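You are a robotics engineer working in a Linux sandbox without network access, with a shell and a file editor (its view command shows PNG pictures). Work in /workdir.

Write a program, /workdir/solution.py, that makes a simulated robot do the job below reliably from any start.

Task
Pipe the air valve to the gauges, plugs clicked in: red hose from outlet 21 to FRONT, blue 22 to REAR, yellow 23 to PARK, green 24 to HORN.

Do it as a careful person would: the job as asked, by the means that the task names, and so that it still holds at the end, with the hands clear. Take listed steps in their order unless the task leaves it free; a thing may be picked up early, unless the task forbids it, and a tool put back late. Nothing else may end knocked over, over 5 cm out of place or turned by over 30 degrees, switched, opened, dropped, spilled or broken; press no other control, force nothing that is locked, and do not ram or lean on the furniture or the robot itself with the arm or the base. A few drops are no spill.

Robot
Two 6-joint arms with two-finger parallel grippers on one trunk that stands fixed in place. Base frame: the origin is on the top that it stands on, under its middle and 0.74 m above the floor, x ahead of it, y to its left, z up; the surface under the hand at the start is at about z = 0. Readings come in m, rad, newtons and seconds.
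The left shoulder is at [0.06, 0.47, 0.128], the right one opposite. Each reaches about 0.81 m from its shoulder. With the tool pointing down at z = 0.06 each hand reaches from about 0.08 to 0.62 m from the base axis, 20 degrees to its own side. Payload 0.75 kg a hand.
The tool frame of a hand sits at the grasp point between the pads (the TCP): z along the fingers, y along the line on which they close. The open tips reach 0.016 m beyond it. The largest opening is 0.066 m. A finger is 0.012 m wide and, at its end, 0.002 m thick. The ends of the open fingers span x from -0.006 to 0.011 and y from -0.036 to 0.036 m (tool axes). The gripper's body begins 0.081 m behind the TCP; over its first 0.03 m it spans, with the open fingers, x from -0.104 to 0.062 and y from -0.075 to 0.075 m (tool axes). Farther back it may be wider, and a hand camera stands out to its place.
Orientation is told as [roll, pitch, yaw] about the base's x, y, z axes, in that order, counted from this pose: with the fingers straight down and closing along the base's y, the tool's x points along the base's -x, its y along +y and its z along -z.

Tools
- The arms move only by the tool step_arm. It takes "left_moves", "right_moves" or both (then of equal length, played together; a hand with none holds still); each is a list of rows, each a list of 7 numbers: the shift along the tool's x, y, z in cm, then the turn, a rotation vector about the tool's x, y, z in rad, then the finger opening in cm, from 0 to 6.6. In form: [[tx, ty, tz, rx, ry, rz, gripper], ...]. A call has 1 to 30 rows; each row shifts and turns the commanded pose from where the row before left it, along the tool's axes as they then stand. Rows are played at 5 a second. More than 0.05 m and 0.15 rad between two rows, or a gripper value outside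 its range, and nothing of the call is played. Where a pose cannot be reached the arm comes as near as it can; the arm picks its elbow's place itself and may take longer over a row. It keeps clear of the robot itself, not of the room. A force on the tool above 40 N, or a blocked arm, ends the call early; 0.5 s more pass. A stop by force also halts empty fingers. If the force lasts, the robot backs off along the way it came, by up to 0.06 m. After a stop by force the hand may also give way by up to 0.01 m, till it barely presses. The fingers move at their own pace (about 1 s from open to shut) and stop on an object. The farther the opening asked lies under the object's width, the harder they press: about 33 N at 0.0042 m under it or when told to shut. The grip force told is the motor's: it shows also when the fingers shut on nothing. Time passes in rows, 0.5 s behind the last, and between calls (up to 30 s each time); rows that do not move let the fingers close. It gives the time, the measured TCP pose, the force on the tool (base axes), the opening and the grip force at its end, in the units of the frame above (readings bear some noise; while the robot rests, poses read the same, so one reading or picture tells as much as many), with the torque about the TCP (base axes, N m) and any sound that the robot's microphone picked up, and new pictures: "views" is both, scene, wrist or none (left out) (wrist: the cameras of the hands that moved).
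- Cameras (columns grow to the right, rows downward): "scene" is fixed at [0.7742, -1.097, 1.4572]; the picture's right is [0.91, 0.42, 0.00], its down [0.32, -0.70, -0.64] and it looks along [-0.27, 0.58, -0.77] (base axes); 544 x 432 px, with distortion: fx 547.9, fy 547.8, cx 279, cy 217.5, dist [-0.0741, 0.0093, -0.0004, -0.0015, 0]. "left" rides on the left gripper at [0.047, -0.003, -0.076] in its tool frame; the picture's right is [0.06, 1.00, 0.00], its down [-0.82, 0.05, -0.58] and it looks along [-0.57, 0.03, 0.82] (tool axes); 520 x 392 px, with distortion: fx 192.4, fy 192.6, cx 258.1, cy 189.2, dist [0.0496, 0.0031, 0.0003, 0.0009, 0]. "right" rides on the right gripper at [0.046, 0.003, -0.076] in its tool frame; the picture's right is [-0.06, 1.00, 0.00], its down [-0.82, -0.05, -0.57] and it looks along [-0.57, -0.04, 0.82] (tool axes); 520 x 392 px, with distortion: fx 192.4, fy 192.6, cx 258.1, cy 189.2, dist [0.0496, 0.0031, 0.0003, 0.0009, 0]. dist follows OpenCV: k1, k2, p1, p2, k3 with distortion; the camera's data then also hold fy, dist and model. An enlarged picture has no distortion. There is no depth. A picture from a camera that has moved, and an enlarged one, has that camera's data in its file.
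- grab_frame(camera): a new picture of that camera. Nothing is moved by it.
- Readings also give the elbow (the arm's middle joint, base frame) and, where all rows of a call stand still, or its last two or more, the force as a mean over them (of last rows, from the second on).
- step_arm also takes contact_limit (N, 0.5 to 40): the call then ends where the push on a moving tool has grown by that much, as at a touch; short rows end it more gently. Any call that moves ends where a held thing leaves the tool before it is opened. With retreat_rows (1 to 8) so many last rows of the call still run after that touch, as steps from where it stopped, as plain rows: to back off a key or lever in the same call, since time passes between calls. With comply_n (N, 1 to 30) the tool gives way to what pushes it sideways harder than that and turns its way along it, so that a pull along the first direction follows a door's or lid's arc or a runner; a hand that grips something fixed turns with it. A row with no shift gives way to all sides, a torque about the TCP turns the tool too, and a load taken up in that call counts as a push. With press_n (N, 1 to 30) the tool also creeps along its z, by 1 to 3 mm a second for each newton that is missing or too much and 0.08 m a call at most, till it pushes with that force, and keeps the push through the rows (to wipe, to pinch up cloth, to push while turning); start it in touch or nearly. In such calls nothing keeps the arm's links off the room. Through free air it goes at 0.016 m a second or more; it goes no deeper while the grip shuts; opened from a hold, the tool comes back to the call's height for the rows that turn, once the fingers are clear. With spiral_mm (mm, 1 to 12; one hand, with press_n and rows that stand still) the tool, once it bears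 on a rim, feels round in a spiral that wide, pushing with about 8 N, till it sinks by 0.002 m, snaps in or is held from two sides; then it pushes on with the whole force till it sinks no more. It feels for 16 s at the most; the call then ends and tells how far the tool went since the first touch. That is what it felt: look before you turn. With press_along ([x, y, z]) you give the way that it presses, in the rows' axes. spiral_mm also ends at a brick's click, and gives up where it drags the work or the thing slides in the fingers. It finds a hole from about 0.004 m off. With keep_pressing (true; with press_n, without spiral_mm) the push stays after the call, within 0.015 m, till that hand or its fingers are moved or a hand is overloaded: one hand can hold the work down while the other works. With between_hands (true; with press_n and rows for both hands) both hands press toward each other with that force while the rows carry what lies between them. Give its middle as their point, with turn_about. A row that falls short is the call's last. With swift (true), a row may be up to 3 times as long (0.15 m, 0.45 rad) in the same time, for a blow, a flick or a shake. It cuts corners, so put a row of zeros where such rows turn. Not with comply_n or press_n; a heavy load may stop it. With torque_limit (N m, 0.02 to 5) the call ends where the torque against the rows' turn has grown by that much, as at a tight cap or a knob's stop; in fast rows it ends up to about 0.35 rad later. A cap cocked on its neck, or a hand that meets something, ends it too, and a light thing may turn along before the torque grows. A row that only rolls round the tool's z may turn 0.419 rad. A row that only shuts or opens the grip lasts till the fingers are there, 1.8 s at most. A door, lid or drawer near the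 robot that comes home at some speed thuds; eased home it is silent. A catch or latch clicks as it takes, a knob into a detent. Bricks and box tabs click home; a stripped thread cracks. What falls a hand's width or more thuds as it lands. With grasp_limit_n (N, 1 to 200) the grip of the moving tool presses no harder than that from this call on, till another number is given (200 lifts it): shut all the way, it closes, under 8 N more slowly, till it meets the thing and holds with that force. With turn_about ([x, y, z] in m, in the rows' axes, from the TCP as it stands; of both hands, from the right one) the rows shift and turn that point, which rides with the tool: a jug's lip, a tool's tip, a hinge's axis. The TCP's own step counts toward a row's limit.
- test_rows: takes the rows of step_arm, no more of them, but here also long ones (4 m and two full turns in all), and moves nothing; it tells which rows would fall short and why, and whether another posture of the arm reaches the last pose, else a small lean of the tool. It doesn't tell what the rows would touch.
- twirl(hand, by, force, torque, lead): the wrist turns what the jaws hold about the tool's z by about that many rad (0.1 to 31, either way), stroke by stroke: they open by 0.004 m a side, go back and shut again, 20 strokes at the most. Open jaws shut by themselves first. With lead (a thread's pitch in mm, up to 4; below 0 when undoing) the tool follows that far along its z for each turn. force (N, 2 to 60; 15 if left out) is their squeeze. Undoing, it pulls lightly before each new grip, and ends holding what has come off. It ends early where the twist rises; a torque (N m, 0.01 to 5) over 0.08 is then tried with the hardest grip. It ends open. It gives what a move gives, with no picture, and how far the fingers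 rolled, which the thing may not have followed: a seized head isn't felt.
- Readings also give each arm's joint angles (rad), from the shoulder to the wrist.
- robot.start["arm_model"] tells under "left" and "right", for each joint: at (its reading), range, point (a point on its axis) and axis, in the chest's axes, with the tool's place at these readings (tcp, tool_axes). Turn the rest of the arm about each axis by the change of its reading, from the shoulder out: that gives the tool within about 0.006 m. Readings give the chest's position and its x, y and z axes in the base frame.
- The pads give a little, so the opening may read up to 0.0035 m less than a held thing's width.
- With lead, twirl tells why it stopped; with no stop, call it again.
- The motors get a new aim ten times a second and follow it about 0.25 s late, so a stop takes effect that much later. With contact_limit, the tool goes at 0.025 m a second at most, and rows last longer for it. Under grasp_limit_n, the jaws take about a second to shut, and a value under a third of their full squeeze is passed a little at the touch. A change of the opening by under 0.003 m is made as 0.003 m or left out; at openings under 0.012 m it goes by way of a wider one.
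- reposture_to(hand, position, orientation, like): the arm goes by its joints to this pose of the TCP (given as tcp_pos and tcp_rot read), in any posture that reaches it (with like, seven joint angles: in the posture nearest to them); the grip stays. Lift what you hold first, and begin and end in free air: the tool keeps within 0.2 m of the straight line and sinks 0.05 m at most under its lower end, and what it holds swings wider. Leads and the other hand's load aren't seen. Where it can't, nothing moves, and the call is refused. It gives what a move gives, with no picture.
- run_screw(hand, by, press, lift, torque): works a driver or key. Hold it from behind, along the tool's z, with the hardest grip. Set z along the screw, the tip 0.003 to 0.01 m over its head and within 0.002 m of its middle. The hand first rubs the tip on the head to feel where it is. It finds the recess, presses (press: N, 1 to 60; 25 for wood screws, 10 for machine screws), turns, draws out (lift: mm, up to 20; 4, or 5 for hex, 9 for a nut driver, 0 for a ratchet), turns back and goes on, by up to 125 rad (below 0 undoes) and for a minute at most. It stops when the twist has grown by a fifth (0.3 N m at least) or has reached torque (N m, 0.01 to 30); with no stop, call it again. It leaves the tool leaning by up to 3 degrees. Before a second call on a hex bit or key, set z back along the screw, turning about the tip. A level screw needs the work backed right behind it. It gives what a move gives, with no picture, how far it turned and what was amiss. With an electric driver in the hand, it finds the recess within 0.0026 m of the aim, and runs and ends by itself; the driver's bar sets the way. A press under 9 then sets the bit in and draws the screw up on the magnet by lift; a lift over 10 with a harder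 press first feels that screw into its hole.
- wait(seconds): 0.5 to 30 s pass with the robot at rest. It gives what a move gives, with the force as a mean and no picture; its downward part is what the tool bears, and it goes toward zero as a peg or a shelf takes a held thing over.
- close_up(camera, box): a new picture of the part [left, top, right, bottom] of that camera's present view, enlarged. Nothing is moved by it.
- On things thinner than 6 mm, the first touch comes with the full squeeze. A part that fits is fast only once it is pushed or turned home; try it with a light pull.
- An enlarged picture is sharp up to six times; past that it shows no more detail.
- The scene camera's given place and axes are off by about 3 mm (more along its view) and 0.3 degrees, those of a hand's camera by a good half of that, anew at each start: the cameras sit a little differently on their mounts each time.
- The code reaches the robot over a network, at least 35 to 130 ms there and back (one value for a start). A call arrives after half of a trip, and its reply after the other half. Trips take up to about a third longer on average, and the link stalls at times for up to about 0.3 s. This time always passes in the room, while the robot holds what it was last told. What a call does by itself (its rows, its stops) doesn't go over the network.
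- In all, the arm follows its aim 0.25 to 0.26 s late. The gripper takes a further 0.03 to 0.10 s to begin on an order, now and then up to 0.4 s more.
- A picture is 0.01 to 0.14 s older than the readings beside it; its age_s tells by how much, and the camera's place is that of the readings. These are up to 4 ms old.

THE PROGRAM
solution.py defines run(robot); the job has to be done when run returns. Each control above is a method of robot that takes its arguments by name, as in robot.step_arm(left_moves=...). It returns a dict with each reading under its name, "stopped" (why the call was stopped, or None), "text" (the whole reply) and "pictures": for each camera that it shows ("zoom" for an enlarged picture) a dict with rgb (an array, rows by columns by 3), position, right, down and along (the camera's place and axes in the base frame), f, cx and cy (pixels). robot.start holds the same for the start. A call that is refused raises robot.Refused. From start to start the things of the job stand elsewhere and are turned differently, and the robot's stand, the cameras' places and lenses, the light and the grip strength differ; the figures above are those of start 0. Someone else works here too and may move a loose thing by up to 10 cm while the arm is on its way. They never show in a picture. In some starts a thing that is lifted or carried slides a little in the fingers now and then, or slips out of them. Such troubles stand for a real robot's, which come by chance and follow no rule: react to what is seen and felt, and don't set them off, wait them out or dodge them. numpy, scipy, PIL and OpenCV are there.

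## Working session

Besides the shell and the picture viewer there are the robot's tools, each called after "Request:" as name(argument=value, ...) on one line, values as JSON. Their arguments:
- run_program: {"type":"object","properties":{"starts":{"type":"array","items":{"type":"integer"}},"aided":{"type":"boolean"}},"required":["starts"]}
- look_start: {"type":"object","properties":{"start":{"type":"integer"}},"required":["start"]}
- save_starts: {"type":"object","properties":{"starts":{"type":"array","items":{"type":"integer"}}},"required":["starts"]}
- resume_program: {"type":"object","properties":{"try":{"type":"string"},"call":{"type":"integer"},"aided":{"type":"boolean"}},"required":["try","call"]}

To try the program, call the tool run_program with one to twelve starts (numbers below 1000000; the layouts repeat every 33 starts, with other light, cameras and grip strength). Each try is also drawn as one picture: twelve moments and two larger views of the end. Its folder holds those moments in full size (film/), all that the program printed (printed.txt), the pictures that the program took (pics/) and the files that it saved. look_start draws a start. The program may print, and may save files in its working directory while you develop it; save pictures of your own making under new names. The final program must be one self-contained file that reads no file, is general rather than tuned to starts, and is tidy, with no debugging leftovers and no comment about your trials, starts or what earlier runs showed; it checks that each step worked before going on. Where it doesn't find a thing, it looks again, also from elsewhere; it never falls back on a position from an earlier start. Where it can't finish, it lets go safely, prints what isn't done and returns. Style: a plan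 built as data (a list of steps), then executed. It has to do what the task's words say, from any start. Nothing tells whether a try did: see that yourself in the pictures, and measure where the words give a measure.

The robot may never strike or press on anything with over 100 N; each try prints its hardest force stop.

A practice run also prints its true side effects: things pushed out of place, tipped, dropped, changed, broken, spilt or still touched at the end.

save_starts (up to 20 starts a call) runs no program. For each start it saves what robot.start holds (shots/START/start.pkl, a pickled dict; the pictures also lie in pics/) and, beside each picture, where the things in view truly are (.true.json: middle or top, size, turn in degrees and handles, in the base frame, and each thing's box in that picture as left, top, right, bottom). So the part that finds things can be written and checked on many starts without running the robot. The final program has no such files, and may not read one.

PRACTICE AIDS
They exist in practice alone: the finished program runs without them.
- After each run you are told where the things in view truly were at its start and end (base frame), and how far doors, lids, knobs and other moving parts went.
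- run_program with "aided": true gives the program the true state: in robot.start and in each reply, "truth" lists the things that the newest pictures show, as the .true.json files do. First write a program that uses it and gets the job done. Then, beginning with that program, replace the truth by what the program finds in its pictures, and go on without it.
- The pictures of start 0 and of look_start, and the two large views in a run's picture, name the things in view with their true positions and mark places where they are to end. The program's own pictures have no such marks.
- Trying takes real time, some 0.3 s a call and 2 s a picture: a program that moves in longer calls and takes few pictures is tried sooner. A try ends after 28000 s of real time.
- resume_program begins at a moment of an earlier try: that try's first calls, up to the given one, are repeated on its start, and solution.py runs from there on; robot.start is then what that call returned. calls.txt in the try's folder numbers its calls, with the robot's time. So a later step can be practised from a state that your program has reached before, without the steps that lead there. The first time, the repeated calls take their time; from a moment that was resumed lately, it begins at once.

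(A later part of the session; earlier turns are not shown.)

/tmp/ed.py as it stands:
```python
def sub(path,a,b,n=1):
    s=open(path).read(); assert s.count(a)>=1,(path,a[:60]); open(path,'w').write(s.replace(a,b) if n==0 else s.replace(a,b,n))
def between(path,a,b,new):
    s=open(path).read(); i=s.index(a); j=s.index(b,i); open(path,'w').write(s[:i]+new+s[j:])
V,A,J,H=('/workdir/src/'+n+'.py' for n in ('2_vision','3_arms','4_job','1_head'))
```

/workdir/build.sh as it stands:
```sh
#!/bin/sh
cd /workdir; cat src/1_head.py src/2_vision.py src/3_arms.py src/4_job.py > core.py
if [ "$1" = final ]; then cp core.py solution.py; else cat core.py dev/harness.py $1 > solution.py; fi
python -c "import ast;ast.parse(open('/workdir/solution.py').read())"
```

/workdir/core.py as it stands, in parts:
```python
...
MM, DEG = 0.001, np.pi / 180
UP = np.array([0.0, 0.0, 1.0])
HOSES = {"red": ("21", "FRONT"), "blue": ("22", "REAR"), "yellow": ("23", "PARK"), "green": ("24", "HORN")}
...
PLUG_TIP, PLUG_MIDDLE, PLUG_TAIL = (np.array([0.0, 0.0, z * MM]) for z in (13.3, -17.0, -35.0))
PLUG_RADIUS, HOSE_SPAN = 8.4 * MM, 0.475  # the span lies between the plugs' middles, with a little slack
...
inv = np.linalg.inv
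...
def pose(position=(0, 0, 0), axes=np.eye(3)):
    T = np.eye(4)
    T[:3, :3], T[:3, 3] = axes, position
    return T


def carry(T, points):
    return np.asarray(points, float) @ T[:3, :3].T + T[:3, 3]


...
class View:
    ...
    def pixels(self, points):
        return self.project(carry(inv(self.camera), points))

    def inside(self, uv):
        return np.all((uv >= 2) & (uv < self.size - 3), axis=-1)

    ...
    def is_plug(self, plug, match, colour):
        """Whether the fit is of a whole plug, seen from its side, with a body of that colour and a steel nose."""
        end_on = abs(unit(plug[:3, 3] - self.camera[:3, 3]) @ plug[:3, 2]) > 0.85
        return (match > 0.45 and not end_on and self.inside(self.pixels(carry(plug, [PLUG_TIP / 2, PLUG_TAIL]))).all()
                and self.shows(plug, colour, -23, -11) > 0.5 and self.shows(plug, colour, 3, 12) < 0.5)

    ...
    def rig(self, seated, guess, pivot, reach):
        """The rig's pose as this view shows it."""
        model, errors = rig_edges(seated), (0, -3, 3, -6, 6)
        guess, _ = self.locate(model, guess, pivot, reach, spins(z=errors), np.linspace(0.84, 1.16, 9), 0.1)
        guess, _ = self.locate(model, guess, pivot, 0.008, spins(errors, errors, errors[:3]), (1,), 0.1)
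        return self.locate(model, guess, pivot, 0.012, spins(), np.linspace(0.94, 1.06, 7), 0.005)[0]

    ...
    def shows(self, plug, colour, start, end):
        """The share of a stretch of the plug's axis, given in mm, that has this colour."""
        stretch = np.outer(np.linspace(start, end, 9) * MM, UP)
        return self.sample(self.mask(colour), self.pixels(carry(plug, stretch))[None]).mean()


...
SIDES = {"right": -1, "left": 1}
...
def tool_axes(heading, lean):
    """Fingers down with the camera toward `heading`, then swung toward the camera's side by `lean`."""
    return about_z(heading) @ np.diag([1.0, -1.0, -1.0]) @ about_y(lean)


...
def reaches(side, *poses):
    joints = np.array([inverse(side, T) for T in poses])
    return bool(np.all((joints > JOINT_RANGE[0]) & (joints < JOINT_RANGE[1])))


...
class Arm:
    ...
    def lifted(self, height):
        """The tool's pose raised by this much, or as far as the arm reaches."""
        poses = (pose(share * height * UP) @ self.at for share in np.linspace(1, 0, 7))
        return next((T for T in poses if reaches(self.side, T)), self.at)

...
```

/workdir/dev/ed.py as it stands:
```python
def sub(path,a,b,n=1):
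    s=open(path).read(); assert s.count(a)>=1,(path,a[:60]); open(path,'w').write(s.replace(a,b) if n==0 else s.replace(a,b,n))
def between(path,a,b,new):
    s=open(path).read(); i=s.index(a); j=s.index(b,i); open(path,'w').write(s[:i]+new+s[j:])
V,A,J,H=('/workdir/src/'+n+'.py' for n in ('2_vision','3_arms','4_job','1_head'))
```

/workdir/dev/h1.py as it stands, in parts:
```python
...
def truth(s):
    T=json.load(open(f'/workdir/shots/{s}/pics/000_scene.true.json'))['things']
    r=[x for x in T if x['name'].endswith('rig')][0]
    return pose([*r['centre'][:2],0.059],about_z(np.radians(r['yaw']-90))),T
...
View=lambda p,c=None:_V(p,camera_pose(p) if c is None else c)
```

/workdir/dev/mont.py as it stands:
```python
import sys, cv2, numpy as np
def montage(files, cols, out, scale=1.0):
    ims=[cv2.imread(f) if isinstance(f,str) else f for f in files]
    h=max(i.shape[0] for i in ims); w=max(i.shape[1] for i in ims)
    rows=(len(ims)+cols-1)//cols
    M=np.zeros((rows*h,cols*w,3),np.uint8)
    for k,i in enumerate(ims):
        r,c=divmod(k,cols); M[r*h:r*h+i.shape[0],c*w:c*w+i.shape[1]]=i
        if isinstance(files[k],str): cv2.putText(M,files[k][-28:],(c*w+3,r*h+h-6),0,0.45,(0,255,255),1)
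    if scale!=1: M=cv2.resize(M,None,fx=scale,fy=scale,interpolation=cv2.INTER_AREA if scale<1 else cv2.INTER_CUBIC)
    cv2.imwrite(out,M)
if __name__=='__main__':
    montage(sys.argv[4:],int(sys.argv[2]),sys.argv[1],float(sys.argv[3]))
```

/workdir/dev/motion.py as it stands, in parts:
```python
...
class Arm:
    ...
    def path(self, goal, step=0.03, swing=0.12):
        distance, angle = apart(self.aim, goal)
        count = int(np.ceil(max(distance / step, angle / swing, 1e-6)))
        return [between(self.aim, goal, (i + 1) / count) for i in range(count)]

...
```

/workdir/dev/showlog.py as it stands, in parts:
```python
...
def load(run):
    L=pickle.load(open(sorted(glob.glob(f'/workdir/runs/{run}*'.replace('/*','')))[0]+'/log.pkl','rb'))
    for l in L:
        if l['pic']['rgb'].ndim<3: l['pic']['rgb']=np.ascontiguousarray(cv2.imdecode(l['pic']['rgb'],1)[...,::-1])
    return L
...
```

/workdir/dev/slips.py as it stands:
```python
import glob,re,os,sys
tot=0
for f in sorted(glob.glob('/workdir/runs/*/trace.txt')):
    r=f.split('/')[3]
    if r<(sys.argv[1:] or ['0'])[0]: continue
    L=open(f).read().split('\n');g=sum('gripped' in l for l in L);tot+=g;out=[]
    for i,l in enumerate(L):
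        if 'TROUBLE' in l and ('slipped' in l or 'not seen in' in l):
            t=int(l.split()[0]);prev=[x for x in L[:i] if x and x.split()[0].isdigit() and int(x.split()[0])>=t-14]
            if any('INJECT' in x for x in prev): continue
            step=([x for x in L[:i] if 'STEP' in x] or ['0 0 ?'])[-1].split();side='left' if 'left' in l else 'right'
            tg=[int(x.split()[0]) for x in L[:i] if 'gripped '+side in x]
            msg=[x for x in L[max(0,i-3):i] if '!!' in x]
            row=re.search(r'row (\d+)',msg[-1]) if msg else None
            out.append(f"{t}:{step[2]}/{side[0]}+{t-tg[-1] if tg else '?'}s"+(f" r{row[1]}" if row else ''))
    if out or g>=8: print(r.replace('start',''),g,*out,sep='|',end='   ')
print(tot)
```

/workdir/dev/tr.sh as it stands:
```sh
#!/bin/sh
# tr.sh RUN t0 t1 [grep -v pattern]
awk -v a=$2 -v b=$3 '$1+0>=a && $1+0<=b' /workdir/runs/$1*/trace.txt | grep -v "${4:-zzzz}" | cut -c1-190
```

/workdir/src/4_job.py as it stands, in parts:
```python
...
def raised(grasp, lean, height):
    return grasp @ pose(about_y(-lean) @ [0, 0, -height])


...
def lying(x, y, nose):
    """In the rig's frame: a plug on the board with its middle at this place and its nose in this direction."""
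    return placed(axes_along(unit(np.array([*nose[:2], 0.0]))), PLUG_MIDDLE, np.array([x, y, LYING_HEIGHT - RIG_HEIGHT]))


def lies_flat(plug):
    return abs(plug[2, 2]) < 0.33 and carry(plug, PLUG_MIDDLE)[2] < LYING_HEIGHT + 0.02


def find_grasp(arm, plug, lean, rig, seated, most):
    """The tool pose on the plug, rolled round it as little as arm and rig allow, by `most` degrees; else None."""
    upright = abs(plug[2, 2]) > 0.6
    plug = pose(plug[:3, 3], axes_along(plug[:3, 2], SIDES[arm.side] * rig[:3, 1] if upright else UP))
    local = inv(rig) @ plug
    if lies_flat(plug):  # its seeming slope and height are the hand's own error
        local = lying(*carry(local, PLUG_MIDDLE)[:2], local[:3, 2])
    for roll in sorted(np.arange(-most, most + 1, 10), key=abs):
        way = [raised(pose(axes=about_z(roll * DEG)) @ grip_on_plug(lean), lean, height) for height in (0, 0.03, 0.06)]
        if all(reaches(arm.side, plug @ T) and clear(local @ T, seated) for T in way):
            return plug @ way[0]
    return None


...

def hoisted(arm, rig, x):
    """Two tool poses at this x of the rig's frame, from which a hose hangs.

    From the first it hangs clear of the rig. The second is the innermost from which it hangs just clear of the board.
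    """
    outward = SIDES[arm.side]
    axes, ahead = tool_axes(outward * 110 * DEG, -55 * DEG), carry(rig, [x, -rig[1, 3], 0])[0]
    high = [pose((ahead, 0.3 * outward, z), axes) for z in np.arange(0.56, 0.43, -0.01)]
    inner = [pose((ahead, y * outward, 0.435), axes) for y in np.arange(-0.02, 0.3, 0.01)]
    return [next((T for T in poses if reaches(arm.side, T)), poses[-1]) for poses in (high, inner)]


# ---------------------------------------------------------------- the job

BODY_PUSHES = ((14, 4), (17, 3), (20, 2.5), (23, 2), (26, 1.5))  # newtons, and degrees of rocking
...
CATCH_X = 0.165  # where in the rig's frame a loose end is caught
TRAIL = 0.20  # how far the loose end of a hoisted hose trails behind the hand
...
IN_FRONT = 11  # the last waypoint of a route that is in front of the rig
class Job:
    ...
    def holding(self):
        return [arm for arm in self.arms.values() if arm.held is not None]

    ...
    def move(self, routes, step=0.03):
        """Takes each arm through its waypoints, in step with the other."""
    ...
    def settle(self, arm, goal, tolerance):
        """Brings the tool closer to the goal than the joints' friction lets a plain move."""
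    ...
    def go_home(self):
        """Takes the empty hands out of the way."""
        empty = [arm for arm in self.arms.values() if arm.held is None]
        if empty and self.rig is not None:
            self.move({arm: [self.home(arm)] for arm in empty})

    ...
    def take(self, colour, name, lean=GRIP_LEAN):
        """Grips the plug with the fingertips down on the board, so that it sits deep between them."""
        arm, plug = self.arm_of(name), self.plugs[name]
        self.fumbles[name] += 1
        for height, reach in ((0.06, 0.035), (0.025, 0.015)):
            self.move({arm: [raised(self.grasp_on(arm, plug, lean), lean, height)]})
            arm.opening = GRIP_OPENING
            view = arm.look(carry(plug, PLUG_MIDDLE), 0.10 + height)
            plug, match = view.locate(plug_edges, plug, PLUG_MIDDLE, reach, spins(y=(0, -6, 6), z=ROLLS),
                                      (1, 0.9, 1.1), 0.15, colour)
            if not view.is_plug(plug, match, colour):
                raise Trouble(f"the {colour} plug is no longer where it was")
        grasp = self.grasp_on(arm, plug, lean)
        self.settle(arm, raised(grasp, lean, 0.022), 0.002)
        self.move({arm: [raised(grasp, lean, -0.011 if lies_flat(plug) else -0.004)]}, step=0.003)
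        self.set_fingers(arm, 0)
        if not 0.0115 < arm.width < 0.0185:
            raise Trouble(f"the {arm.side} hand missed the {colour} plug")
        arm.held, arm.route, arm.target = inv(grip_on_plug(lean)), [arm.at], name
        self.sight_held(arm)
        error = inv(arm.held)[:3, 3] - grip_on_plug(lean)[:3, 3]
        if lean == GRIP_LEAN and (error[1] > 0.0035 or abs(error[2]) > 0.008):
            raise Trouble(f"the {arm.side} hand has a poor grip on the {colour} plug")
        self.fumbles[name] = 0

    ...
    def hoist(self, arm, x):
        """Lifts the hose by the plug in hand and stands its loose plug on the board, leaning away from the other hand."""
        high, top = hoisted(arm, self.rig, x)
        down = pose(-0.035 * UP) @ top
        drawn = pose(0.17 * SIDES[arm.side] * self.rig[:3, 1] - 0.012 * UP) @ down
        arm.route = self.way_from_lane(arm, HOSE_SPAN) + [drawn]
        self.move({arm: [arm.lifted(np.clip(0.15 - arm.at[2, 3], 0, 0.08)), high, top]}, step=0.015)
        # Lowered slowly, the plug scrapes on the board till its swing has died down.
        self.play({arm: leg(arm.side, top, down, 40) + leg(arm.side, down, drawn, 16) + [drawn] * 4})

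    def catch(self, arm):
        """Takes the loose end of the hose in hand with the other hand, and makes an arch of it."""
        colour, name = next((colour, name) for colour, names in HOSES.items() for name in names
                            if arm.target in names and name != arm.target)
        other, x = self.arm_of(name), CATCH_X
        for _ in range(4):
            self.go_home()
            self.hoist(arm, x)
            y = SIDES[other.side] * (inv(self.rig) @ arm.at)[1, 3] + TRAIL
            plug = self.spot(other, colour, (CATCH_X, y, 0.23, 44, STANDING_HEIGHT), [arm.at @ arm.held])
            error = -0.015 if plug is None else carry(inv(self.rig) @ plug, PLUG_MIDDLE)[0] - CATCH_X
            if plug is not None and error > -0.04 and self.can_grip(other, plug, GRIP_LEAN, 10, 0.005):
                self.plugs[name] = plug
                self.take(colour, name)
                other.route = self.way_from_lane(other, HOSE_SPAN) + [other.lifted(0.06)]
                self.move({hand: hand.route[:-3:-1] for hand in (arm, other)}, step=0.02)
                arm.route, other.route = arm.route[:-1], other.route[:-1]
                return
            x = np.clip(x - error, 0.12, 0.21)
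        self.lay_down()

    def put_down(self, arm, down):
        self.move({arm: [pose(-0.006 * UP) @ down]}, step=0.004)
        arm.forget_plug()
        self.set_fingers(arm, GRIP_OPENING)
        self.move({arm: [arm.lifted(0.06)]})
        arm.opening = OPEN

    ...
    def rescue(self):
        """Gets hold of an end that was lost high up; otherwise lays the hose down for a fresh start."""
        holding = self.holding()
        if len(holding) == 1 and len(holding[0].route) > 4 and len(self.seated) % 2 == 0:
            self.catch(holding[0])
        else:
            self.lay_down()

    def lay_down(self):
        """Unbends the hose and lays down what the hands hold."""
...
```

```bash
cd /workdir/dev && python - <<'E'
from ed import *
between(J,'def hoisted(','# ---------------------------------------------------------------- the job','''def hoisted(arm, rig, x):
    """Waypoints for the hand from which a hose hangs.

    They draw it off the end of the rig, bring it forward to this x of the rig's frame, and inward as far as it goes.
    """
    outward, heights = SIDES[arm.side], np.arange(0.60, 0.43, -0.01)
    axes, ahead = tool_axes(outward * 110 * DEG, -55 * DEG), carry(rig, [x, -rig[1, 3], 0])[0]
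    choices = [[pose((rig[0, 3] + 0.02, 0.37 * outward, z), axes) for z in heights],
               [pose((ahead, 0.35 * outward, z), axes) for z in heights],
               [pose((ahead, y * outward, 0.435), axes) for y in np.arange(-0.02, 0.3, 0.01)]]
    return [next((T for T in poses if reaches(arm.side, T)), poses[-1]) for poses in choices]


''')
sub(J,'''        high, top = hoisted(arm, self.rig, x)
''','''        *sweep, top = hoisted(arm, self.rig, x)
''')
sub(J,"[arm.lifted(np.clip(0.15 - arm.at[2, 3], 0, 0.08)), high, top]","[arm.lifted(np.clip(0.2 - arm.at[2, 3], 0, 0.15)), *sweep, top]")
sub(J,'''        self.move({arm: [raised(grasp, lean, -0.011 if lies_flat(plug) else -0.004)]}, step=0.003)
''','''        if lies_flat(plug):
            self.move({arm: [raised(grasp, lean, -0.011)]}, step=0.003)
        else:
            self.settle(arm, raised(grasp, lean, -0.004), 0.002)
''')
sub(J,'''            x = np.clip(x - error, 0.12, 0.21)
        self.lay_down()
''','''            x = np.clip(x - error, 0.12, 0.21)
        self.go_home()
        y = (inv(self.rig) @ arm.at)[1, 3] + SIDES[arm.side] * (HOSE_SPAN - TRAIL)
        down = self.rig @ lying(CATCH_X, y, (0, SIDES[arm.side])) @ inv(arm.held)
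        self.move({arm: [pose(0.03 * UP) @ down]}, step=0.015)
        self.put_down(arm, down)
''')
sub(J,'''"""Takes the loose end of the hose in hand with the other hand, and makes an arch of it."""''','''"""Takes the loose end of the hose in hand with the other hand and makes an arch of it, or lays it out straight."""''')
sub(J,'''        """Gets hold of an end that was lost high up; otherwise lays the hose down for a fresh start."""''','''        """Gets hold of an end that was lost over the rig; otherwise lays the hose down for a fresh start."""''')
sub(J,"len(holding[0].route) > 4 and","len(holding[0].route) > IN_FRONT and")
sub(V,'''        return (match > 0.45 and not end_on and self.inside(self.pixels(carry(plug, [PLUG_TIP / 2, PLUG_TAIL]))).all()
                and self.shows(plug, colour, -23, -11) > 0.5 and self.shows(plug, colour, 3, 12) < 0.5)''','''        body = {name: self.shows(plug, name, -24, -10) for name in HOSES}
        return (match > 0.45 and not end_on and self.inside(self.pixels(carry(plug, [PLUG_TIP / 2, PLUG_TAIL]))).all()
                and body.pop(colour) > 0.5 and max(body.values()) < 0.2 and self.shows(plug, colour, 3, 12) < 0.5)''')
E
cat > c17.py <<'E'
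# body colour shares of accepted fits in take pictures, and of the false finds
from h1 import *
from showlog import load
import glob,os
own=[];oth=[]
for p in sorted(glob.glob('/workdir/runs/031_*')+glob.glob('/workdir/runs/04[024]_*')):
    run=os.path.basename(p);L=load(run+'/')
    for i,l in enumerate(L):
        w=l['tag'].split()
        if not w or w[0] not in('take','find') or not l['fits']: continue
        f=max(l['fits'],key=lambda f:f[2])
        if f[2]<=0.5 or f[0]!='plug' or (w[0]=='find' and not run.startswith('044')): continue
        v=View(l['pic']);b={n:v.shows(f[1],n,-24,-10) for n in HOSES};o=b.pop(w[1]);m=max(b.values())
        if w[0]=='take': own.append(o);oth.append(m)
        if (o<0.8 or m>0.1) and (w[0]=='take' or o>0.4): print(run[1:].replace('start',''),i,w[0][0],w[1][0],round(f[2],2),round(float(o),2),round(float(m),2),end=' | ')
print(len(own),np.percentile(own,[0,1,5]),np.percentile(oth,[95,99,100]))
class A:
    def __init__(s,side): s.side=side
for s in (0,2,10,19,27):
    W,_=truth(s)
    print(s,[[(T[:3,3].round(2).tolist(),reaches(side,T)) for T in hoisted(A(side),W,0.165)] for side in SIDES])
E
timeout 550 python c17.py
```

```text
31_2 80 t y 0.69 0.67 0.0 | 40_14 237 t b 0.67 0.78 0.0 | 40_14 238 t b 0.6 0.78 0.0 | 40_2 21 t r 0.53 0.11 0.0 | 42_10 60 t b 0.65 0.89 0.11 | 42_4 279 t b 0.81 0.89 0.11 | 42_4 280 t b 0.78 0.89 0.11 | 44_10 135 f r 0.5 0.78 0.0 | 44_19 105 f y 0.57 0.56 0.44 | 44_19 114 f y 0.55 0.56 0.44 | 44_19 121 f y 0.54 0.56 0.44 | 44_19 128 f y 0.53 0.56 0.44 | 44_19 135 f y 0.55 0.56 0.44 | 44_19 192 f y 0.56 0.56 0.22 | 44_19 211 f y 0.56 0.56 0.22 | 44_19 231 f y 0.59 0.56 0.22 | 44_27 87 t b 0.71 0.89 0.11 | 44_27 91 f b 0.8 0.78 0.11 | 44_27 131 f y 0.51 0.56 0.44 | 44_27 148 f y 0.52 0.56 0.44 | 44_27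 154 f y 0.52 0.56 0.44 | 44_27 160 f y 0.53 0.56 0.44 | 44_27 166 f y 0.53 0.56 0.44 | 44_4 77 f y 0.55 0.56 0.44 | 44_4 85 f y 0.55 0.56 0.44 | 44_4 92 f y 0.55 0.56 0.44 | 44_4 99 f y 0.54 0.56 0.44 | 44_4 132 f g 0.81 0.89 0.11 | 1336 [0.11 1.   1.  ] [0.   0.   0.11]
0 [[([0.28, -0.37, 0.58], True), ([0.42, -0.35, 0.52], True), ([0.42, -0.02, 0.44], True)], [([0.28, 0.37, 0.58], True), ([0.42, 0.35, 0.52], True), ([0.42, 0.02, 0.44], True)]]
2 [[([0.28, -0.37, 0.59], True), ([0.42, -0.35, 0.53], True), ([0.42, -0.02, 0.44], True)], [([0.28, 0.37, 0.59], True), ([0.42, 0.35, 0.53], True), ([0.42, 0.02, 0.44], True)]]
10 [[([0.26, -0.37, 0.59], True), ([0.4, -0.35, 0.54], True), ([0.4, -0.0, 0.44], True)], [([0.26, 0.37, 0.59], True), ([0.4, 0.35, 0.54], True), ([0.4, 0.0, 0.44], True)]]
19 [[([0.31, -0.37, 0.58], True), ([0.45, -0.35, 0.51], True), ([0.45, -0.06, 0.44], True)], [([0.31, 0.37, 0.58], True), ([0.45, 0.35, 0.51], True), ([0.45, 0.06, 0.44], True)]]
27 [[([0.3, -0.37, 0.58], True), ([0.45, -0.35, 0.51], True), ([0.45, -0.05, 0.44], True)], [([0.3, 0.37, 0.58], True), ([0.45, 0.35, 0.51], True), ([0.45, 0.05, 0.44], True)]]
```

```bash
cd /workdir/dev && python - <<'E'
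from ed import *
sub(V,"body.pop(colour) > 0.5","body.pop(colour) > 0.6")
E
cd /workdir && ./build.sh
```

```text
(no output)
```

Request:
run_program(starts=[100,102,105,108,110,111,114,115])

```text
start 100: the program ran to its end; ended at 769 s after 335 calls; force stops 0; side effects: none; picture: runs/045_start100/film.png
truly, at the start (base frame, m): red air hose middle [0.388, 0.081, 0.016]; red hose plug middle [0.376, -0.173, 0.019], turned -92.0 degrees; red hose plug middle [0.401, 0.334, 0.019], turned -91.0 degrees; blue air hose middle [0.468, 0.076, 0.016]; blue hose plug middle [0.455, -0.177, 0.019], turned -92.0 degrees; blue hose plug middle [0.481, 0.33, 0.019], turned -92.0 degrees; yellow air hose middle [0.345, 0.019, 0.016]; yellow hose plug middle [0.332, -0.235, 0.019], turned -92.0 degrees; yellow hose plug middle [0.358, 0.272, 0.019], turned -91.0 degrees; green air hose middle [0.424, 0.015, 0.016]; green hose plug middle [0.412, -0.239, 0.019], turned -92.0 degrees; green hose plug middle [0.438, 0.268, 0.019], turned -91.0 degrees; air valve test rig middle [0.241, 0.056, 0.058], turned 87.0 degrees; air valve job board middle [0.329, 0.052, 0.006], turned 87.0 degrees
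truly, at the end (base frame, m): red air hose middle [0.26, 0.016, 0.195]; red hose plug middle [0.265, -0.096, 0.07], turned 65.0 degrees; red hose plug middle [0.266, 0.129, 0.07], turned 68.0 degrees; blue air hose middle [0.26, 0.102, 0.189]; blue hose plug middle [0.268, -0.036, 0.071], turned 54.0 degrees; blue hose plug middle [0.272, 0.239, 0.07], turned 87.0 degrees; yellow air hose middle [0.241, -0.01, 0.198]; yellow hose plug middle [0.205, -0.094, 0.07], turned 73.0 degrees; yellow hose plug middle [0.264, 0.074, 0.07], turned 21.0 degrees; green air hose middle [0.24, 0.075, 0.195]; green hose plug middle [0.208, -0.034, 0.07], turned 46.0 degrees; green hose plug middle [0.269, 0.184, 0.07], turned 20.0 degrees; air valve job board middle [0.329, 0.051, 0.006], turned 87.0 degrees; air valve test rig middle [0.241, 0.055, 0.058], turned 87.0 degrees
seated 8 real 1613

start 102: the program ran to its end; ended at 2161 s after 820 calls; force stops 0; side effects: air yellow hose a on the floor; air yellow hose b on the floor; picture: runs/045_start102/film.png
truly, at the start (base frame, m): red air hose middle [0.392, 0.069, 0.016]; red hose plug middle [0.383, -0.184, 0.019], turned -92.0 degrees; red hose plug middle [0.403, 0.322, 0.019], turned -91.0 degrees; blue air hose middle [0.472, 0.066, 0.016]; blue hose plug middle [0.463, -0.187, 0.019], turned -91.0 degrees; blue hose plug middle [0.483, 0.319, 0.019], turned -91.0 degrees; yellow air hose middle [0.35, 0.007, 0.016]; yellow hose plug middle [0.34, -0.247, 0.019], turned -92.0 degrees; yellow hose plug middle [0.36, 0.26, 0.019], turned -91.0 degrees; green air hose middle [0.429, 0.003, 0.016]; green hose plug middle [0.42, -0.25, 0.019], turned -92.0 degrees; green hose plug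 middle [0.44, 0.257, 0.019], turned -91.0 degrees; air valve test rig middle [0.246, 0.043, 0.058], turned 88.0 degrees; air valve job board middle [0.333, 0.039, 0.006], turned 88.0 degrees
truly, at the end (base frame, m): red air hose middle [0.273, 0.003, 0.195]; red hose plug middle [0.27, -0.11, 0.07], turned 64.0 degrees; red hose plug middle [0.27, 0.115, 0.07], turned 70.0 degrees; blue air hose middle [0.27, 0.089, 0.189]; blue hose plug middle [0.272, -0.05, 0.071], turned 55.0 degrees; blue hose plug middle [0.274, 0.225, 0.07], turned 49.0 degrees; yellow air hose middle [0.613, 0.0, -0.735]; yellow hose plug middle [0.437, -0.105, -0.732], turned 11.0 degrees; yellow hose plug middle [0.842, -0.043, -0.733], turned 59.0 degrees; green air hose middle [0.432, 0.004, 0.016]; green hose plug middle [0.426, -0.249, 0.019], turned -96.0 degrees; green hose plug middle [0.435, 0.257, 0.019], turned -95.0 degrees; air valve job board middle [0.333, 0.039, 0.006], turned 88.0 degrees; air valve test rig middle [0.244, 0.041, 0.058], turned 87.0 degrees
403s [bring ] the plug slipped out of the left hand
546s [bring ] the plug slipped out of the left hand
1353s [find yellow ['23', 'PARK']] a yellow plug is out of reach
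1423s [find yellow ['23', 'PARK']] no yellow plug is found
1509s [find yellow ['23', 'PARK']] no yellow plug is found
1583s [find yellow ['23', 'PARK']] no yellow plug is found
1668s [find yellow ['23', 'PARK']] a yellow plug is out of reach
1755s [find yellow ['23', 'PARK']] no yellow plug is found
1826s [find yellow ['23', 'PARK']] no yellow plug is found
1916s [find yellow ['23', 'PARK']] no yellow plug is found
1995s [find yellow ['23', 'PARK']] no yellow plug is found
2068s [find yellow ['23', 'PARK']] a yellow plug is out of reach
2155s [find yellow ['23', 'PARK']] no yellow plug is found
Not done: the yellow hose is not clicked into 23.
Not done: the yellow hose is not clicked into PARK.
Not done: the green hose is not clicked into 24.
Not done: the green hose is not clicked into HORN.
seated 4 real 3515

start 105: the program ran to its end; ended at 700 s after 310 calls; force stops 0; side effects: none; picture: runs/045_start105/film.png
truly, at the start (base frame, m): red air hose middle [0.391, 0.036, 0.016]; red hose plug middle [0.401, -0.218, 0.019], turned -87.0 degrees; red hose plug middle [0.383, 0.289, 0.019], turned -86.0 degrees; blue air hose middle [0.471, 0.039, 0.016]; blue hose plug middle [0.481, -0.215, 0.019], turned -87.0 degrees; blue hose plug middle [0.463, 0.292, 0.019], turned -87.0 degrees; yellow air hose middle [0.353, -0.03, 0.016]; yellow hose plug middle [0.363, -0.283, 0.019], turned -87.0 degrees; yellow hose plug middle [0.345, 0.224, 0.019], turned -87.0 degrees; green air hose middle [0.433, -0.027, 0.016]; green hose plug middle [0.443, -0.28, 0.019], turned -87.0 degrees; green hose plug middle [0.425, 0.227, 0.019], turned -86.0 degrees; air valve test rig middle [0.247, -0.001, 0.058], turned 92.0 degrees; air valve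 job board middle [0.335, 0.002, 0.006], turned 92.0 degrees
truly, at the end (base frame, m): red air hose middle [0.268, -0.042, 0.195]; red hose plug middle [0.281, -0.154, 0.07], turned 68.0 degrees; red hose plug middle [0.265, 0.071, 0.07], turned 79.0 degrees; blue air hose middle [0.262, 0.043, 0.188]; blue hose plug middle [0.279, -0.094, 0.07], turned 55.0 degrees; blue hose plug middle [0.262, 0.181, 0.07], turned 112.0 degrees; yellow air hose middle [0.251, -0.071, 0.199]; yellow hose plug middle [0.221, -0.156, 0.071], turned 76.0 degrees; yellow hose plug middle [0.266, 0.016, 0.07], turned 27.0 degrees; green air hose middle [0.243, 0.015, 0.195]; green hose plug middle [0.219, -0.096, 0.07], turned 23.0 degrees; green hose plug middle [0.263, 0.126, 0.07], turned 23.0 degrees; air valve job board middle [0.335, 0.001, 0.006], turned 92.0 degrees; air valve test rig middle [0.245, -0.005, 0.058], turned 92.0 degrees
seated 8 real 1438

start 108: the program ran to its end; ended at 1549 s after 715 calls; force stops 0; side effects: none; picture: runs/045_start108/film.png
truly, at the start (base frame, m): red air hose middle [0.363, -0.013, 0.016]; red hose plug middle [0.377, -0.266, 0.019], turned -86.0 degrees; red hose plug middle [0.351, 0.241, 0.019], turned -85.0 degrees; blue air hose middle [0.443, -0.009, 0.016]; blue hose plug middle [0.457, -0.262, 0.019], turned -86.0 degrees; blue hose plug middle [0.431, 0.245, 0.019], turned -86.0 degrees; yellow air hose middle [0.327, -0.079, 0.016]; yellow hose plug middle [0.34, -0.332, 0.019], turned -86.0 degrees; yellow hose plug middle [0.315, 0.175, 0.019], turned -86.0 degrees; green air hose middle [0.407, -0.075, 0.016]; green hose plug middle [0.42, -0.328, 0.019], turned -86.0 degrees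; green hose plug middle [0.395, 0.179, 0.019], turned -86.0 degrees; air valve test rig middle [0.22, -0.052, 0.058], turned 93.0 degrees; air valve job board middle [0.308, -0.047, 0.006], turned 93.0 degrees
truly, at the end (base frame, m): red air hose middle [0.236, -0.094, 0.194]; red hose plug middle [0.257, -0.205, 0.07], turned 77.0 degrees; red hose plug middle [0.236, 0.019, 0.07], turned 49.0 degrees; blue air hose middle [0.23, -0.01, 0.187]; blue hose plug middle [0.254, -0.145, 0.07], turned 3.0 degrees; blue hose plug middle [0.231, 0.129, 0.07], turned 119.0 degrees; yellow air hose middle [0.203, -0.097, 0.191]; yellow hose plug middle [0.197, -0.209, 0.071], turned 138.0 degrees; yellow hose plug middle [0.239, -0.036, 0.07], turned -5.0 degrees; green air hose middle [0.209, -0.033, 0.194]; green hose plug middle [0.194, -0.148, 0.07], turned 68.0 degrees; green hose plug middle [0.234, 0.074, 0.07], turned 18.0 degrees; air valve job board middle [0.308, -0.048, 0.006], turned 93.0 degrees; air valve test rig middle [0.218, -0.057, 0.058], turned 93.0 degrees
260s [enter REAR] port REAR is not seen
433s [enter REAR] port REAR is not seen
696s [catch right] the plug slipped out of the right hand
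1012s [enter 24] port 24 is not seen
1157s [enter HORN] port HORN is not seen
1308s [enter HORN] port HORN is not seen
seated 8 real 3033

start 110: the program ran to its end; ended at 1151 s after 515 calls; force stops 0; side effects: none; picture: runs/045_start110/film.png
truly, at the start (base frame, m): red air hose middle [0.373, 0.027, 0.016]; red hose plug middle [0.389, -0.226, 0.019], turned -86.0 degrees; red hose plug middle [0.357, 0.28, 0.019], turned -85.0 degrees; blue air hose middle [0.452, 0.032, 0.016]; blue hose plug middle [0.469, -0.22, 0.019], turned -85.0 degrees; blue hose plug middle [0.437, 0.286, 0.019], turned -85.0 degrees; yellow air hose middle [0.337, -0.039, 0.016]; yellow hose plug middle [0.353, -0.292, 0.019], turned -86.0 degrees; yellow hose plug middle [0.321, 0.214, 0.019], turned -85.0 degrees; green air hose middle [0.417, -0.034, 0.016]; green hose plug middle [0.433, -0.287, 0.019], turned -86.0 degrees; green hose plug middle [0.401, 0.219, 0.019], turned -85.0 degrees; air valve test rig middle [0.23, -0.014, 0.058], turned 94.0 degrees; air valve job board middle [0.317, -0.008, 0.006], turned 94.0 degrees
truly, at the end (base frame, m): red air hose middle [0.256, -0.05, 0.195]; red hose plug middle [0.271, -0.162, 0.071], turned 140.0 degrees; red hose plug middle [0.246, 0.062, 0.07], turned 74.0 degrees; blue air hose middle [0.245, 0.034, 0.188]; blue hose plug middle [0.267, -0.102, 0.07], turned 54.0 degrees; blue hose plug middle [0.239, 0.172, 0.07], turned 116.0 degrees; yellow air hose middle [0.228, -0.051, 0.192]; yellow hose plug middle [0.211, -0.166, 0.07], turned 84.0 degrees; yellow hose plug middle [0.25, 0.008, 0.07], turned -1.0 degrees; green air hose middle [0.227, 0.006, 0.195]; green hose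 plug middle [0.243, 0.117, 0.07], turned 44.0 degrees; air valve job board middle [0.317, -0.008, 0.006], turned 94.0 degrees; air valve test rig middle [0.229, -0.014, 0.058], turned 94.0 degrees
88s [enter 21] port 21 is not seen
862s [enter 24] port 24 is not seen
957s [take green HORN] the plug slipped out of the right hand
seated 8 real 2193

start 111: the program ran to its end; ended at 904 s after 418 calls; force stops 0; side effects: none; picture: runs/045_start111/film.png
truly, at the start (base frame, m): red air hose middle [0.402, 0.035, 0.016]; red hose plug middle [0.394, -0.218, 0.019], turned -91.0 degrees; red hose plug middle [0.411, 0.289, 0.019], turned -90.0 degrees; blue air hose middle [0.482, 0.033, 0.016]; blue hose plug middle [0.474, -0.221, 0.019], turned -91.0 degrees; blue hose plug middle [0.491, 0.286, 0.019], turned -91.0 degrees; yellow air hose middle [0.36, -0.027, 0.016]; yellow hose plug middle [0.352, -0.281, 0.019], turned -91.0 degrees; yellow hose plug middle [0.369, 0.226, 0.019], turned -91.0 degrees; green air hose middle [0.44, -0.03, 0.016]; green hose plug middle [0.432, -0.283, 0.019], turned -91.0 degrees; green hose plug middle [0.449, 0.223, 0.019], turned -90.0 degrees; air valve test rig middle [0.255, 0.008, 0.058], turned 88.0 degrees; air valve job board middle [0.343, 0.005, 0.006], turned 88.0 degrees
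truly, at the end (base frame, m): red air hose middle [0.274, -0.031, 0.194]; red hose plug middle [0.281, -0.144, 0.07], turned 123.0 degrees; red hose plug middle [0.28, 0.081, 0.07], turned 39.0 degrees; blue air hose middle [0.273, 0.055, 0.188]; blue hose plug middle [0.283, -0.084, 0.071], turned 56.0 degrees; blue hose plug middle [0.284, 0.191, 0.07], turned 49.0 degrees; yellow air hose middle [0.256, -0.06, 0.199]; yellow hose plug middle [0.221, -0.142, 0.07], turned 91.0 degrees; yellow hose plug middle [0.278, 0.026, 0.071], turned 29.0 degrees; green air hose middle [0.252, 0.03, 0.195]; green hose plug middle [0.282, 0.136, 0.071], turned -9.0 degrees; air valve job board middle [0.344, 0.005, 0.006], turned 88.0 degrees; air valve test rig middle [0.255, 0.007, 0.058], turned 88.0 degrees
68s [take red FRONT] the plug slipped out of the left hand
133s [take red FRONT] the plug slipped out of the right hand
seated 8 real 1730

start 114: the program ran to its end; ended at 657 s after 303 calls; force stops 0; side effects: none; picture: runs/045_start114/film.png
truly, at the start (base frame, m): red air hose middle [0.396, -0.032, 0.016]; red hose plug middle [0.42, -0.285, 0.019], turned -84.0 degrees; red hose plug middle [0.373, 0.22, 0.019], turned -83.0 degrees; blue air hose middle [0.476, -0.025, 0.016]; blue hose plug middle [0.5, -0.277, 0.019], turned -84.0 degrees; blue hose plug middle [0.453, 0.228, 0.019], turned -83.0 degrees; yellow air hose middle [0.362, -0.1, 0.016]; yellow hose plug middle [0.387, -0.352, 0.019], turned -84.0 degrees; yellow hose plug middle [0.339, 0.153, 0.019], turned -83.0 degrees; green air hose middle [0.442, -0.092, 0.016]; green hose plug middle [0.466, -0.345, 0.019], turned -84.0 degrees; green hose plug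 middle [0.419, 0.16, 0.019], turned -83.0 degrees; air valve test rig middle [0.254, -0.078, 0.058], turned 95.0 degrees; air valve job board middle [0.342, -0.069, 0.006], turned 95.0 degrees
truly, at the end (base frame, m): red air hose middle [0.278, -0.115, 0.195]; red hose plug middle [0.297, -0.227, 0.071], turned 73.0 degrees; red hose plug middle [0.268, -0.003, 0.07], turned 93.0 degrees; blue air hose middle [0.267, -0.032, 0.188]; blue hose plug middle [0.291, -0.167, 0.07], turned 61.0 degrees; blue hose plug middle [0.258, 0.106, 0.07], turned 115.0 degrees; yellow air hose middle [0.263, -0.145, 0.198]; yellow hose plug middle [0.237, -0.232, 0.07], turned 81.0 degrees; yellow hose plug middle [0.273, -0.058, 0.07], turned 29.0 degrees; green air hose middle [0.248, -0.058, 0.195]; green hose plug middle [0.232, -0.172, 0.07], turned 61.0 degrees; green hose plug middle [0.263, 0.051, 0.07], turned 33.0 degrees; air valve job board middle [0.342, -0.07, 0.006], turned 95.0 degrees; air valve test rig middle [0.252, -0.08, 0.058], turned 95.0 degrees
seated 8 real 1313

start 115: the program ran to its end; ended at 722 s after 328 calls; force stops 0; side effects: none; picture: runs/045_start115/film.png
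truly, at the start (base frame, m): red air hose middle [0.409, -0.04, 0.016]; red hose plug middle [0.409, -0.293, 0.019], turned -89.0 degrees; red hose plug middle [0.409, 0.214, 0.019], turned -88.0 degrees; blue air hose middle [0.489, -0.04, 0.016]; blue hose plug middle [0.489, -0.293, 0.019], turned -89.0 degrees; blue hose plug middle [0.489, 0.214, 0.019], turned -89.0 degrees; yellow air hose middle [0.369, -0.104, 0.016]; yellow hose plug middle [0.369, -0.357, 0.019], turned -89.0 degrees; yellow hose plug middle [0.369, 0.15, 0.019], turned -89.0 degrees; green air hose middle [0.449, -0.104, 0.016]; green hose plug middle [0.449, -0.357, 0.019], turned -89.0 degrees; green hose plug middle [0.449, 0.15, 0.019], turned -88.0 degrees; air valve test rig middle [0.263, -0.071, 0.058], turned 90.0 degrees; air valve job board middle [0.351, -0.072, 0.006], turned 90.0 degrees
truly, at the end (base frame, m): red air hose middle [0.282, -0.115, 0.195]; red hose plug middle [0.293, -0.227, 0.07], turned 87.0 degrees; red hose plug middle [0.283, -0.001, 0.07], turned 90.0 degrees; blue air hose middle [0.278, -0.029, 0.189]; blue hose plug middle [0.293, -0.166, 0.071], turned 57.0 degrees; blue hose plug middle [0.283, 0.108, 0.071], turned 109.0 degrees; yellow air hose middle [0.264, -0.141, 0.199]; yellow hose plug middle [0.233, -0.227, 0.071], turned 76.0 degrees; yellow hose plug middle [0.283, -0.056, 0.07], turned 24.0 degrees; green air hose middle [0.259, -0.055, 0.195]; green hose plug middle [0.233, -0.166, 0.07], turned 56.0 degrees; green hose plug middle [0.283, 0.054, 0.07], turned 24.0 degrees; air valve job board middle [0.351, -0.072, 0.006], turned 90.0 degrees; air valve test rig middle [0.261, -0.076, 0.058], turned 90.0 degrees
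seated 8 real 1444
```

```bash
cd /workdir
dev/tr.sh 045_start108 235 262 "moved\|plug q" | cut -c1-120; echo; dev/tr.sh 045_start110 68 90 "moved\|plug q" | cut -c1-120
```

```text
235   settled [-0.3  0.1  0.2] 0.4
235   held [18.4 -2.9 22.7] 52.5 off [-1.1 -1.2 -2.3] w 0.0154
235     pic 52 port q 0.83 d [-0.3 -0.2 -0. ] rot [ 0. -0. -0.]
235   sight 0.006 tip [-0.4  0.5  6.9] axis [-0.2  0.2] skew [ 2.2 -3.3 -3.8]
241   feel 5 0.008 tip [-1.3 -1.  -3.6] F [ 0.7 -0.9  0.5] w 0.0154 call 117
245   rock 8 4 tip [-1.1 -1.  -6.7] F [-0.1  0.3  3.9] w 0.0154 call 118
245   held [16.9 -2.7 24.2] 47.3 off [-1.2 -1.8 -2.8] w 0.0154
245 STEP enter REAR call 120
245   held [17.8  0.1 20. ] 52.9 off [ 0.2 -2.8  0. ] w 0.0154
249     pic 57 rig q 0.28 d [16.9  8.   1.9] rot [0.3 0.2 4.8]
249     pic 57 rig q 0.29 d [-0.3  2.4  1.8] rot [ 0.9 -5.3 -0. ]
249     pic 57 rig q 0.29 d [0.  0.6 0.5] rot [ 0. -0. -0.]
249     pic 57 port q 0.45 d [-0.3 -5.5 -3.8] rot [-0.  0.  0.]
249     in view 0.29
249   sight REAR FAILED
252     pic 58 rig q 0.21 d [30.9 24.4 -7.4] rot [ 6.7 -2.9  7. ]
252     pic 58 rig q 0.27 d [  5.1  -3.8 -10.8] rot [0.4 5.1 2.4]
252     pic 58 rig q 0.23 d [  0.  -15.1 -15.2] rot [ 0.2 -0.   0. ]
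252     pic 58 port q 0.22 d [-0.5 -2.  -5. ] rot [-0.  0. -0.]
252     in view 0.23
252   sight REAR FAILED
256     pic 59 rig q 0.27 d [18.1  9.4  4.5] rot [ 0.3 -1.1  4.3]
256     pic 59 rig q 0.29 d [ 0.1 -2.6  1.8] rot [1.3 0.  1. ]
256     pic 59 rig q 0.29 d [-0.   0.4  0.2] rot [-0. -0.  0.]
256     pic 59 port q 0.47 d [-0.4  1.4 -2.5] rot [-0.  0.  0.]
256     in view 0.29
256   sight REAR FAILED
260     pic 60 rig q 0.25 d [  5.8   1.1 -34.5] rot [6.9 2.8 5.8]
260     pic 60 rig q 0.28 d [-0.6  2.9 -0.2] rot [6.9 3.7 1.4]
260     pic 60 rig q 0.29 d [-0.2  1.1  0.7] rot [ 0. -0.  0.]
260     pic 60 port q 0.12 d [-3.1  7.7  8.8] rot [ 0. -0. -0.]
260     in view 0.30
260   sight REAR FAILED
260 TROUBLE port REAR is not seen
260 STEP retreat  call 130

70 STEP bring  call 34
75 STEP enter 21 call 35
75   held [22.8  0.3 21.3] 55.2 off [ 0.2 -3.5 -4.6] w 0.0151
77     pic 18 rig q 0.25 d [ 12.1 -28.8  -3.4] rot [-5.4 -1.1 -6.6]
77     pic 18 rig q 0.32 d [4.4 3.8 0.8] rot [-6.  -3.6  1.4]
77     pic 18 rig q 0.34 d [2.8 1.2 0.5] rot [-0.1  0.   0.1]
77     pic 18 port q 0.34 d [ 4.5 -4.7  4.2] rot [ 0. -0.  0.]
77     in view 0.35
77   sight 21 FAILED
81     pic 19 rig q 0.29 d [ 12.7 -13.9 -11.7] rot [-3.8 -3.  -7.7]
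81     pic 19 rig q 0.39 d [ 0.7 -1.5  2. ] rot [-4.3 -2.   0.2]
81     pic 19 rig q 0.39 d [-0.  -0.1  0.1] rot [-0.  0.  0.]
81     pic 19 port q 0.28 d [-3.7 -0.9  0.6] rot [ 0.  0. -0.]
81     in view 0.39
81   sight 21 FAILED
84     pic 20 rig q 0.30 d [ 23.6 -33.    7.5] rot [-4.1 -3.9 -3.7]
84     pic 20 rig q 0.36 d [-0.4 -2.1  1. ] rot [-6.5 -2.7 -2.5]
84     pic 20 rig q 0.37 d [-0.  -0.8  0.7] rot [-0.  -0.   0.1]
84     pic 20 port q 0.37 d [ 2.8  7.7 -5.3] rot [ 0. -0. -0.]
84     in view 0.37
84   sight 21 FAILED
88     pic 21 rig q 0.22 d [ 14.8 -23.9  13.6] rot [-2.  -1.3 -4.2]
88     pic 21 rig q 0.33 d [7.2 0.9 7.2] rot [-4.5 -3.2  0.8]
88     pic 21 rig q 0.35 d [-0.2 -9.   9. ] rot [ 0.3 -0.  -0.2]
88     pic 21 port q 0.60 d [  4.5  31.2 -18.7] rot [0. 0. 0.]
88     in view 0.35
88   sight 21 FAILED
88 TROUBLE port 21 is not seen
88 STEP retreat  call 45
```

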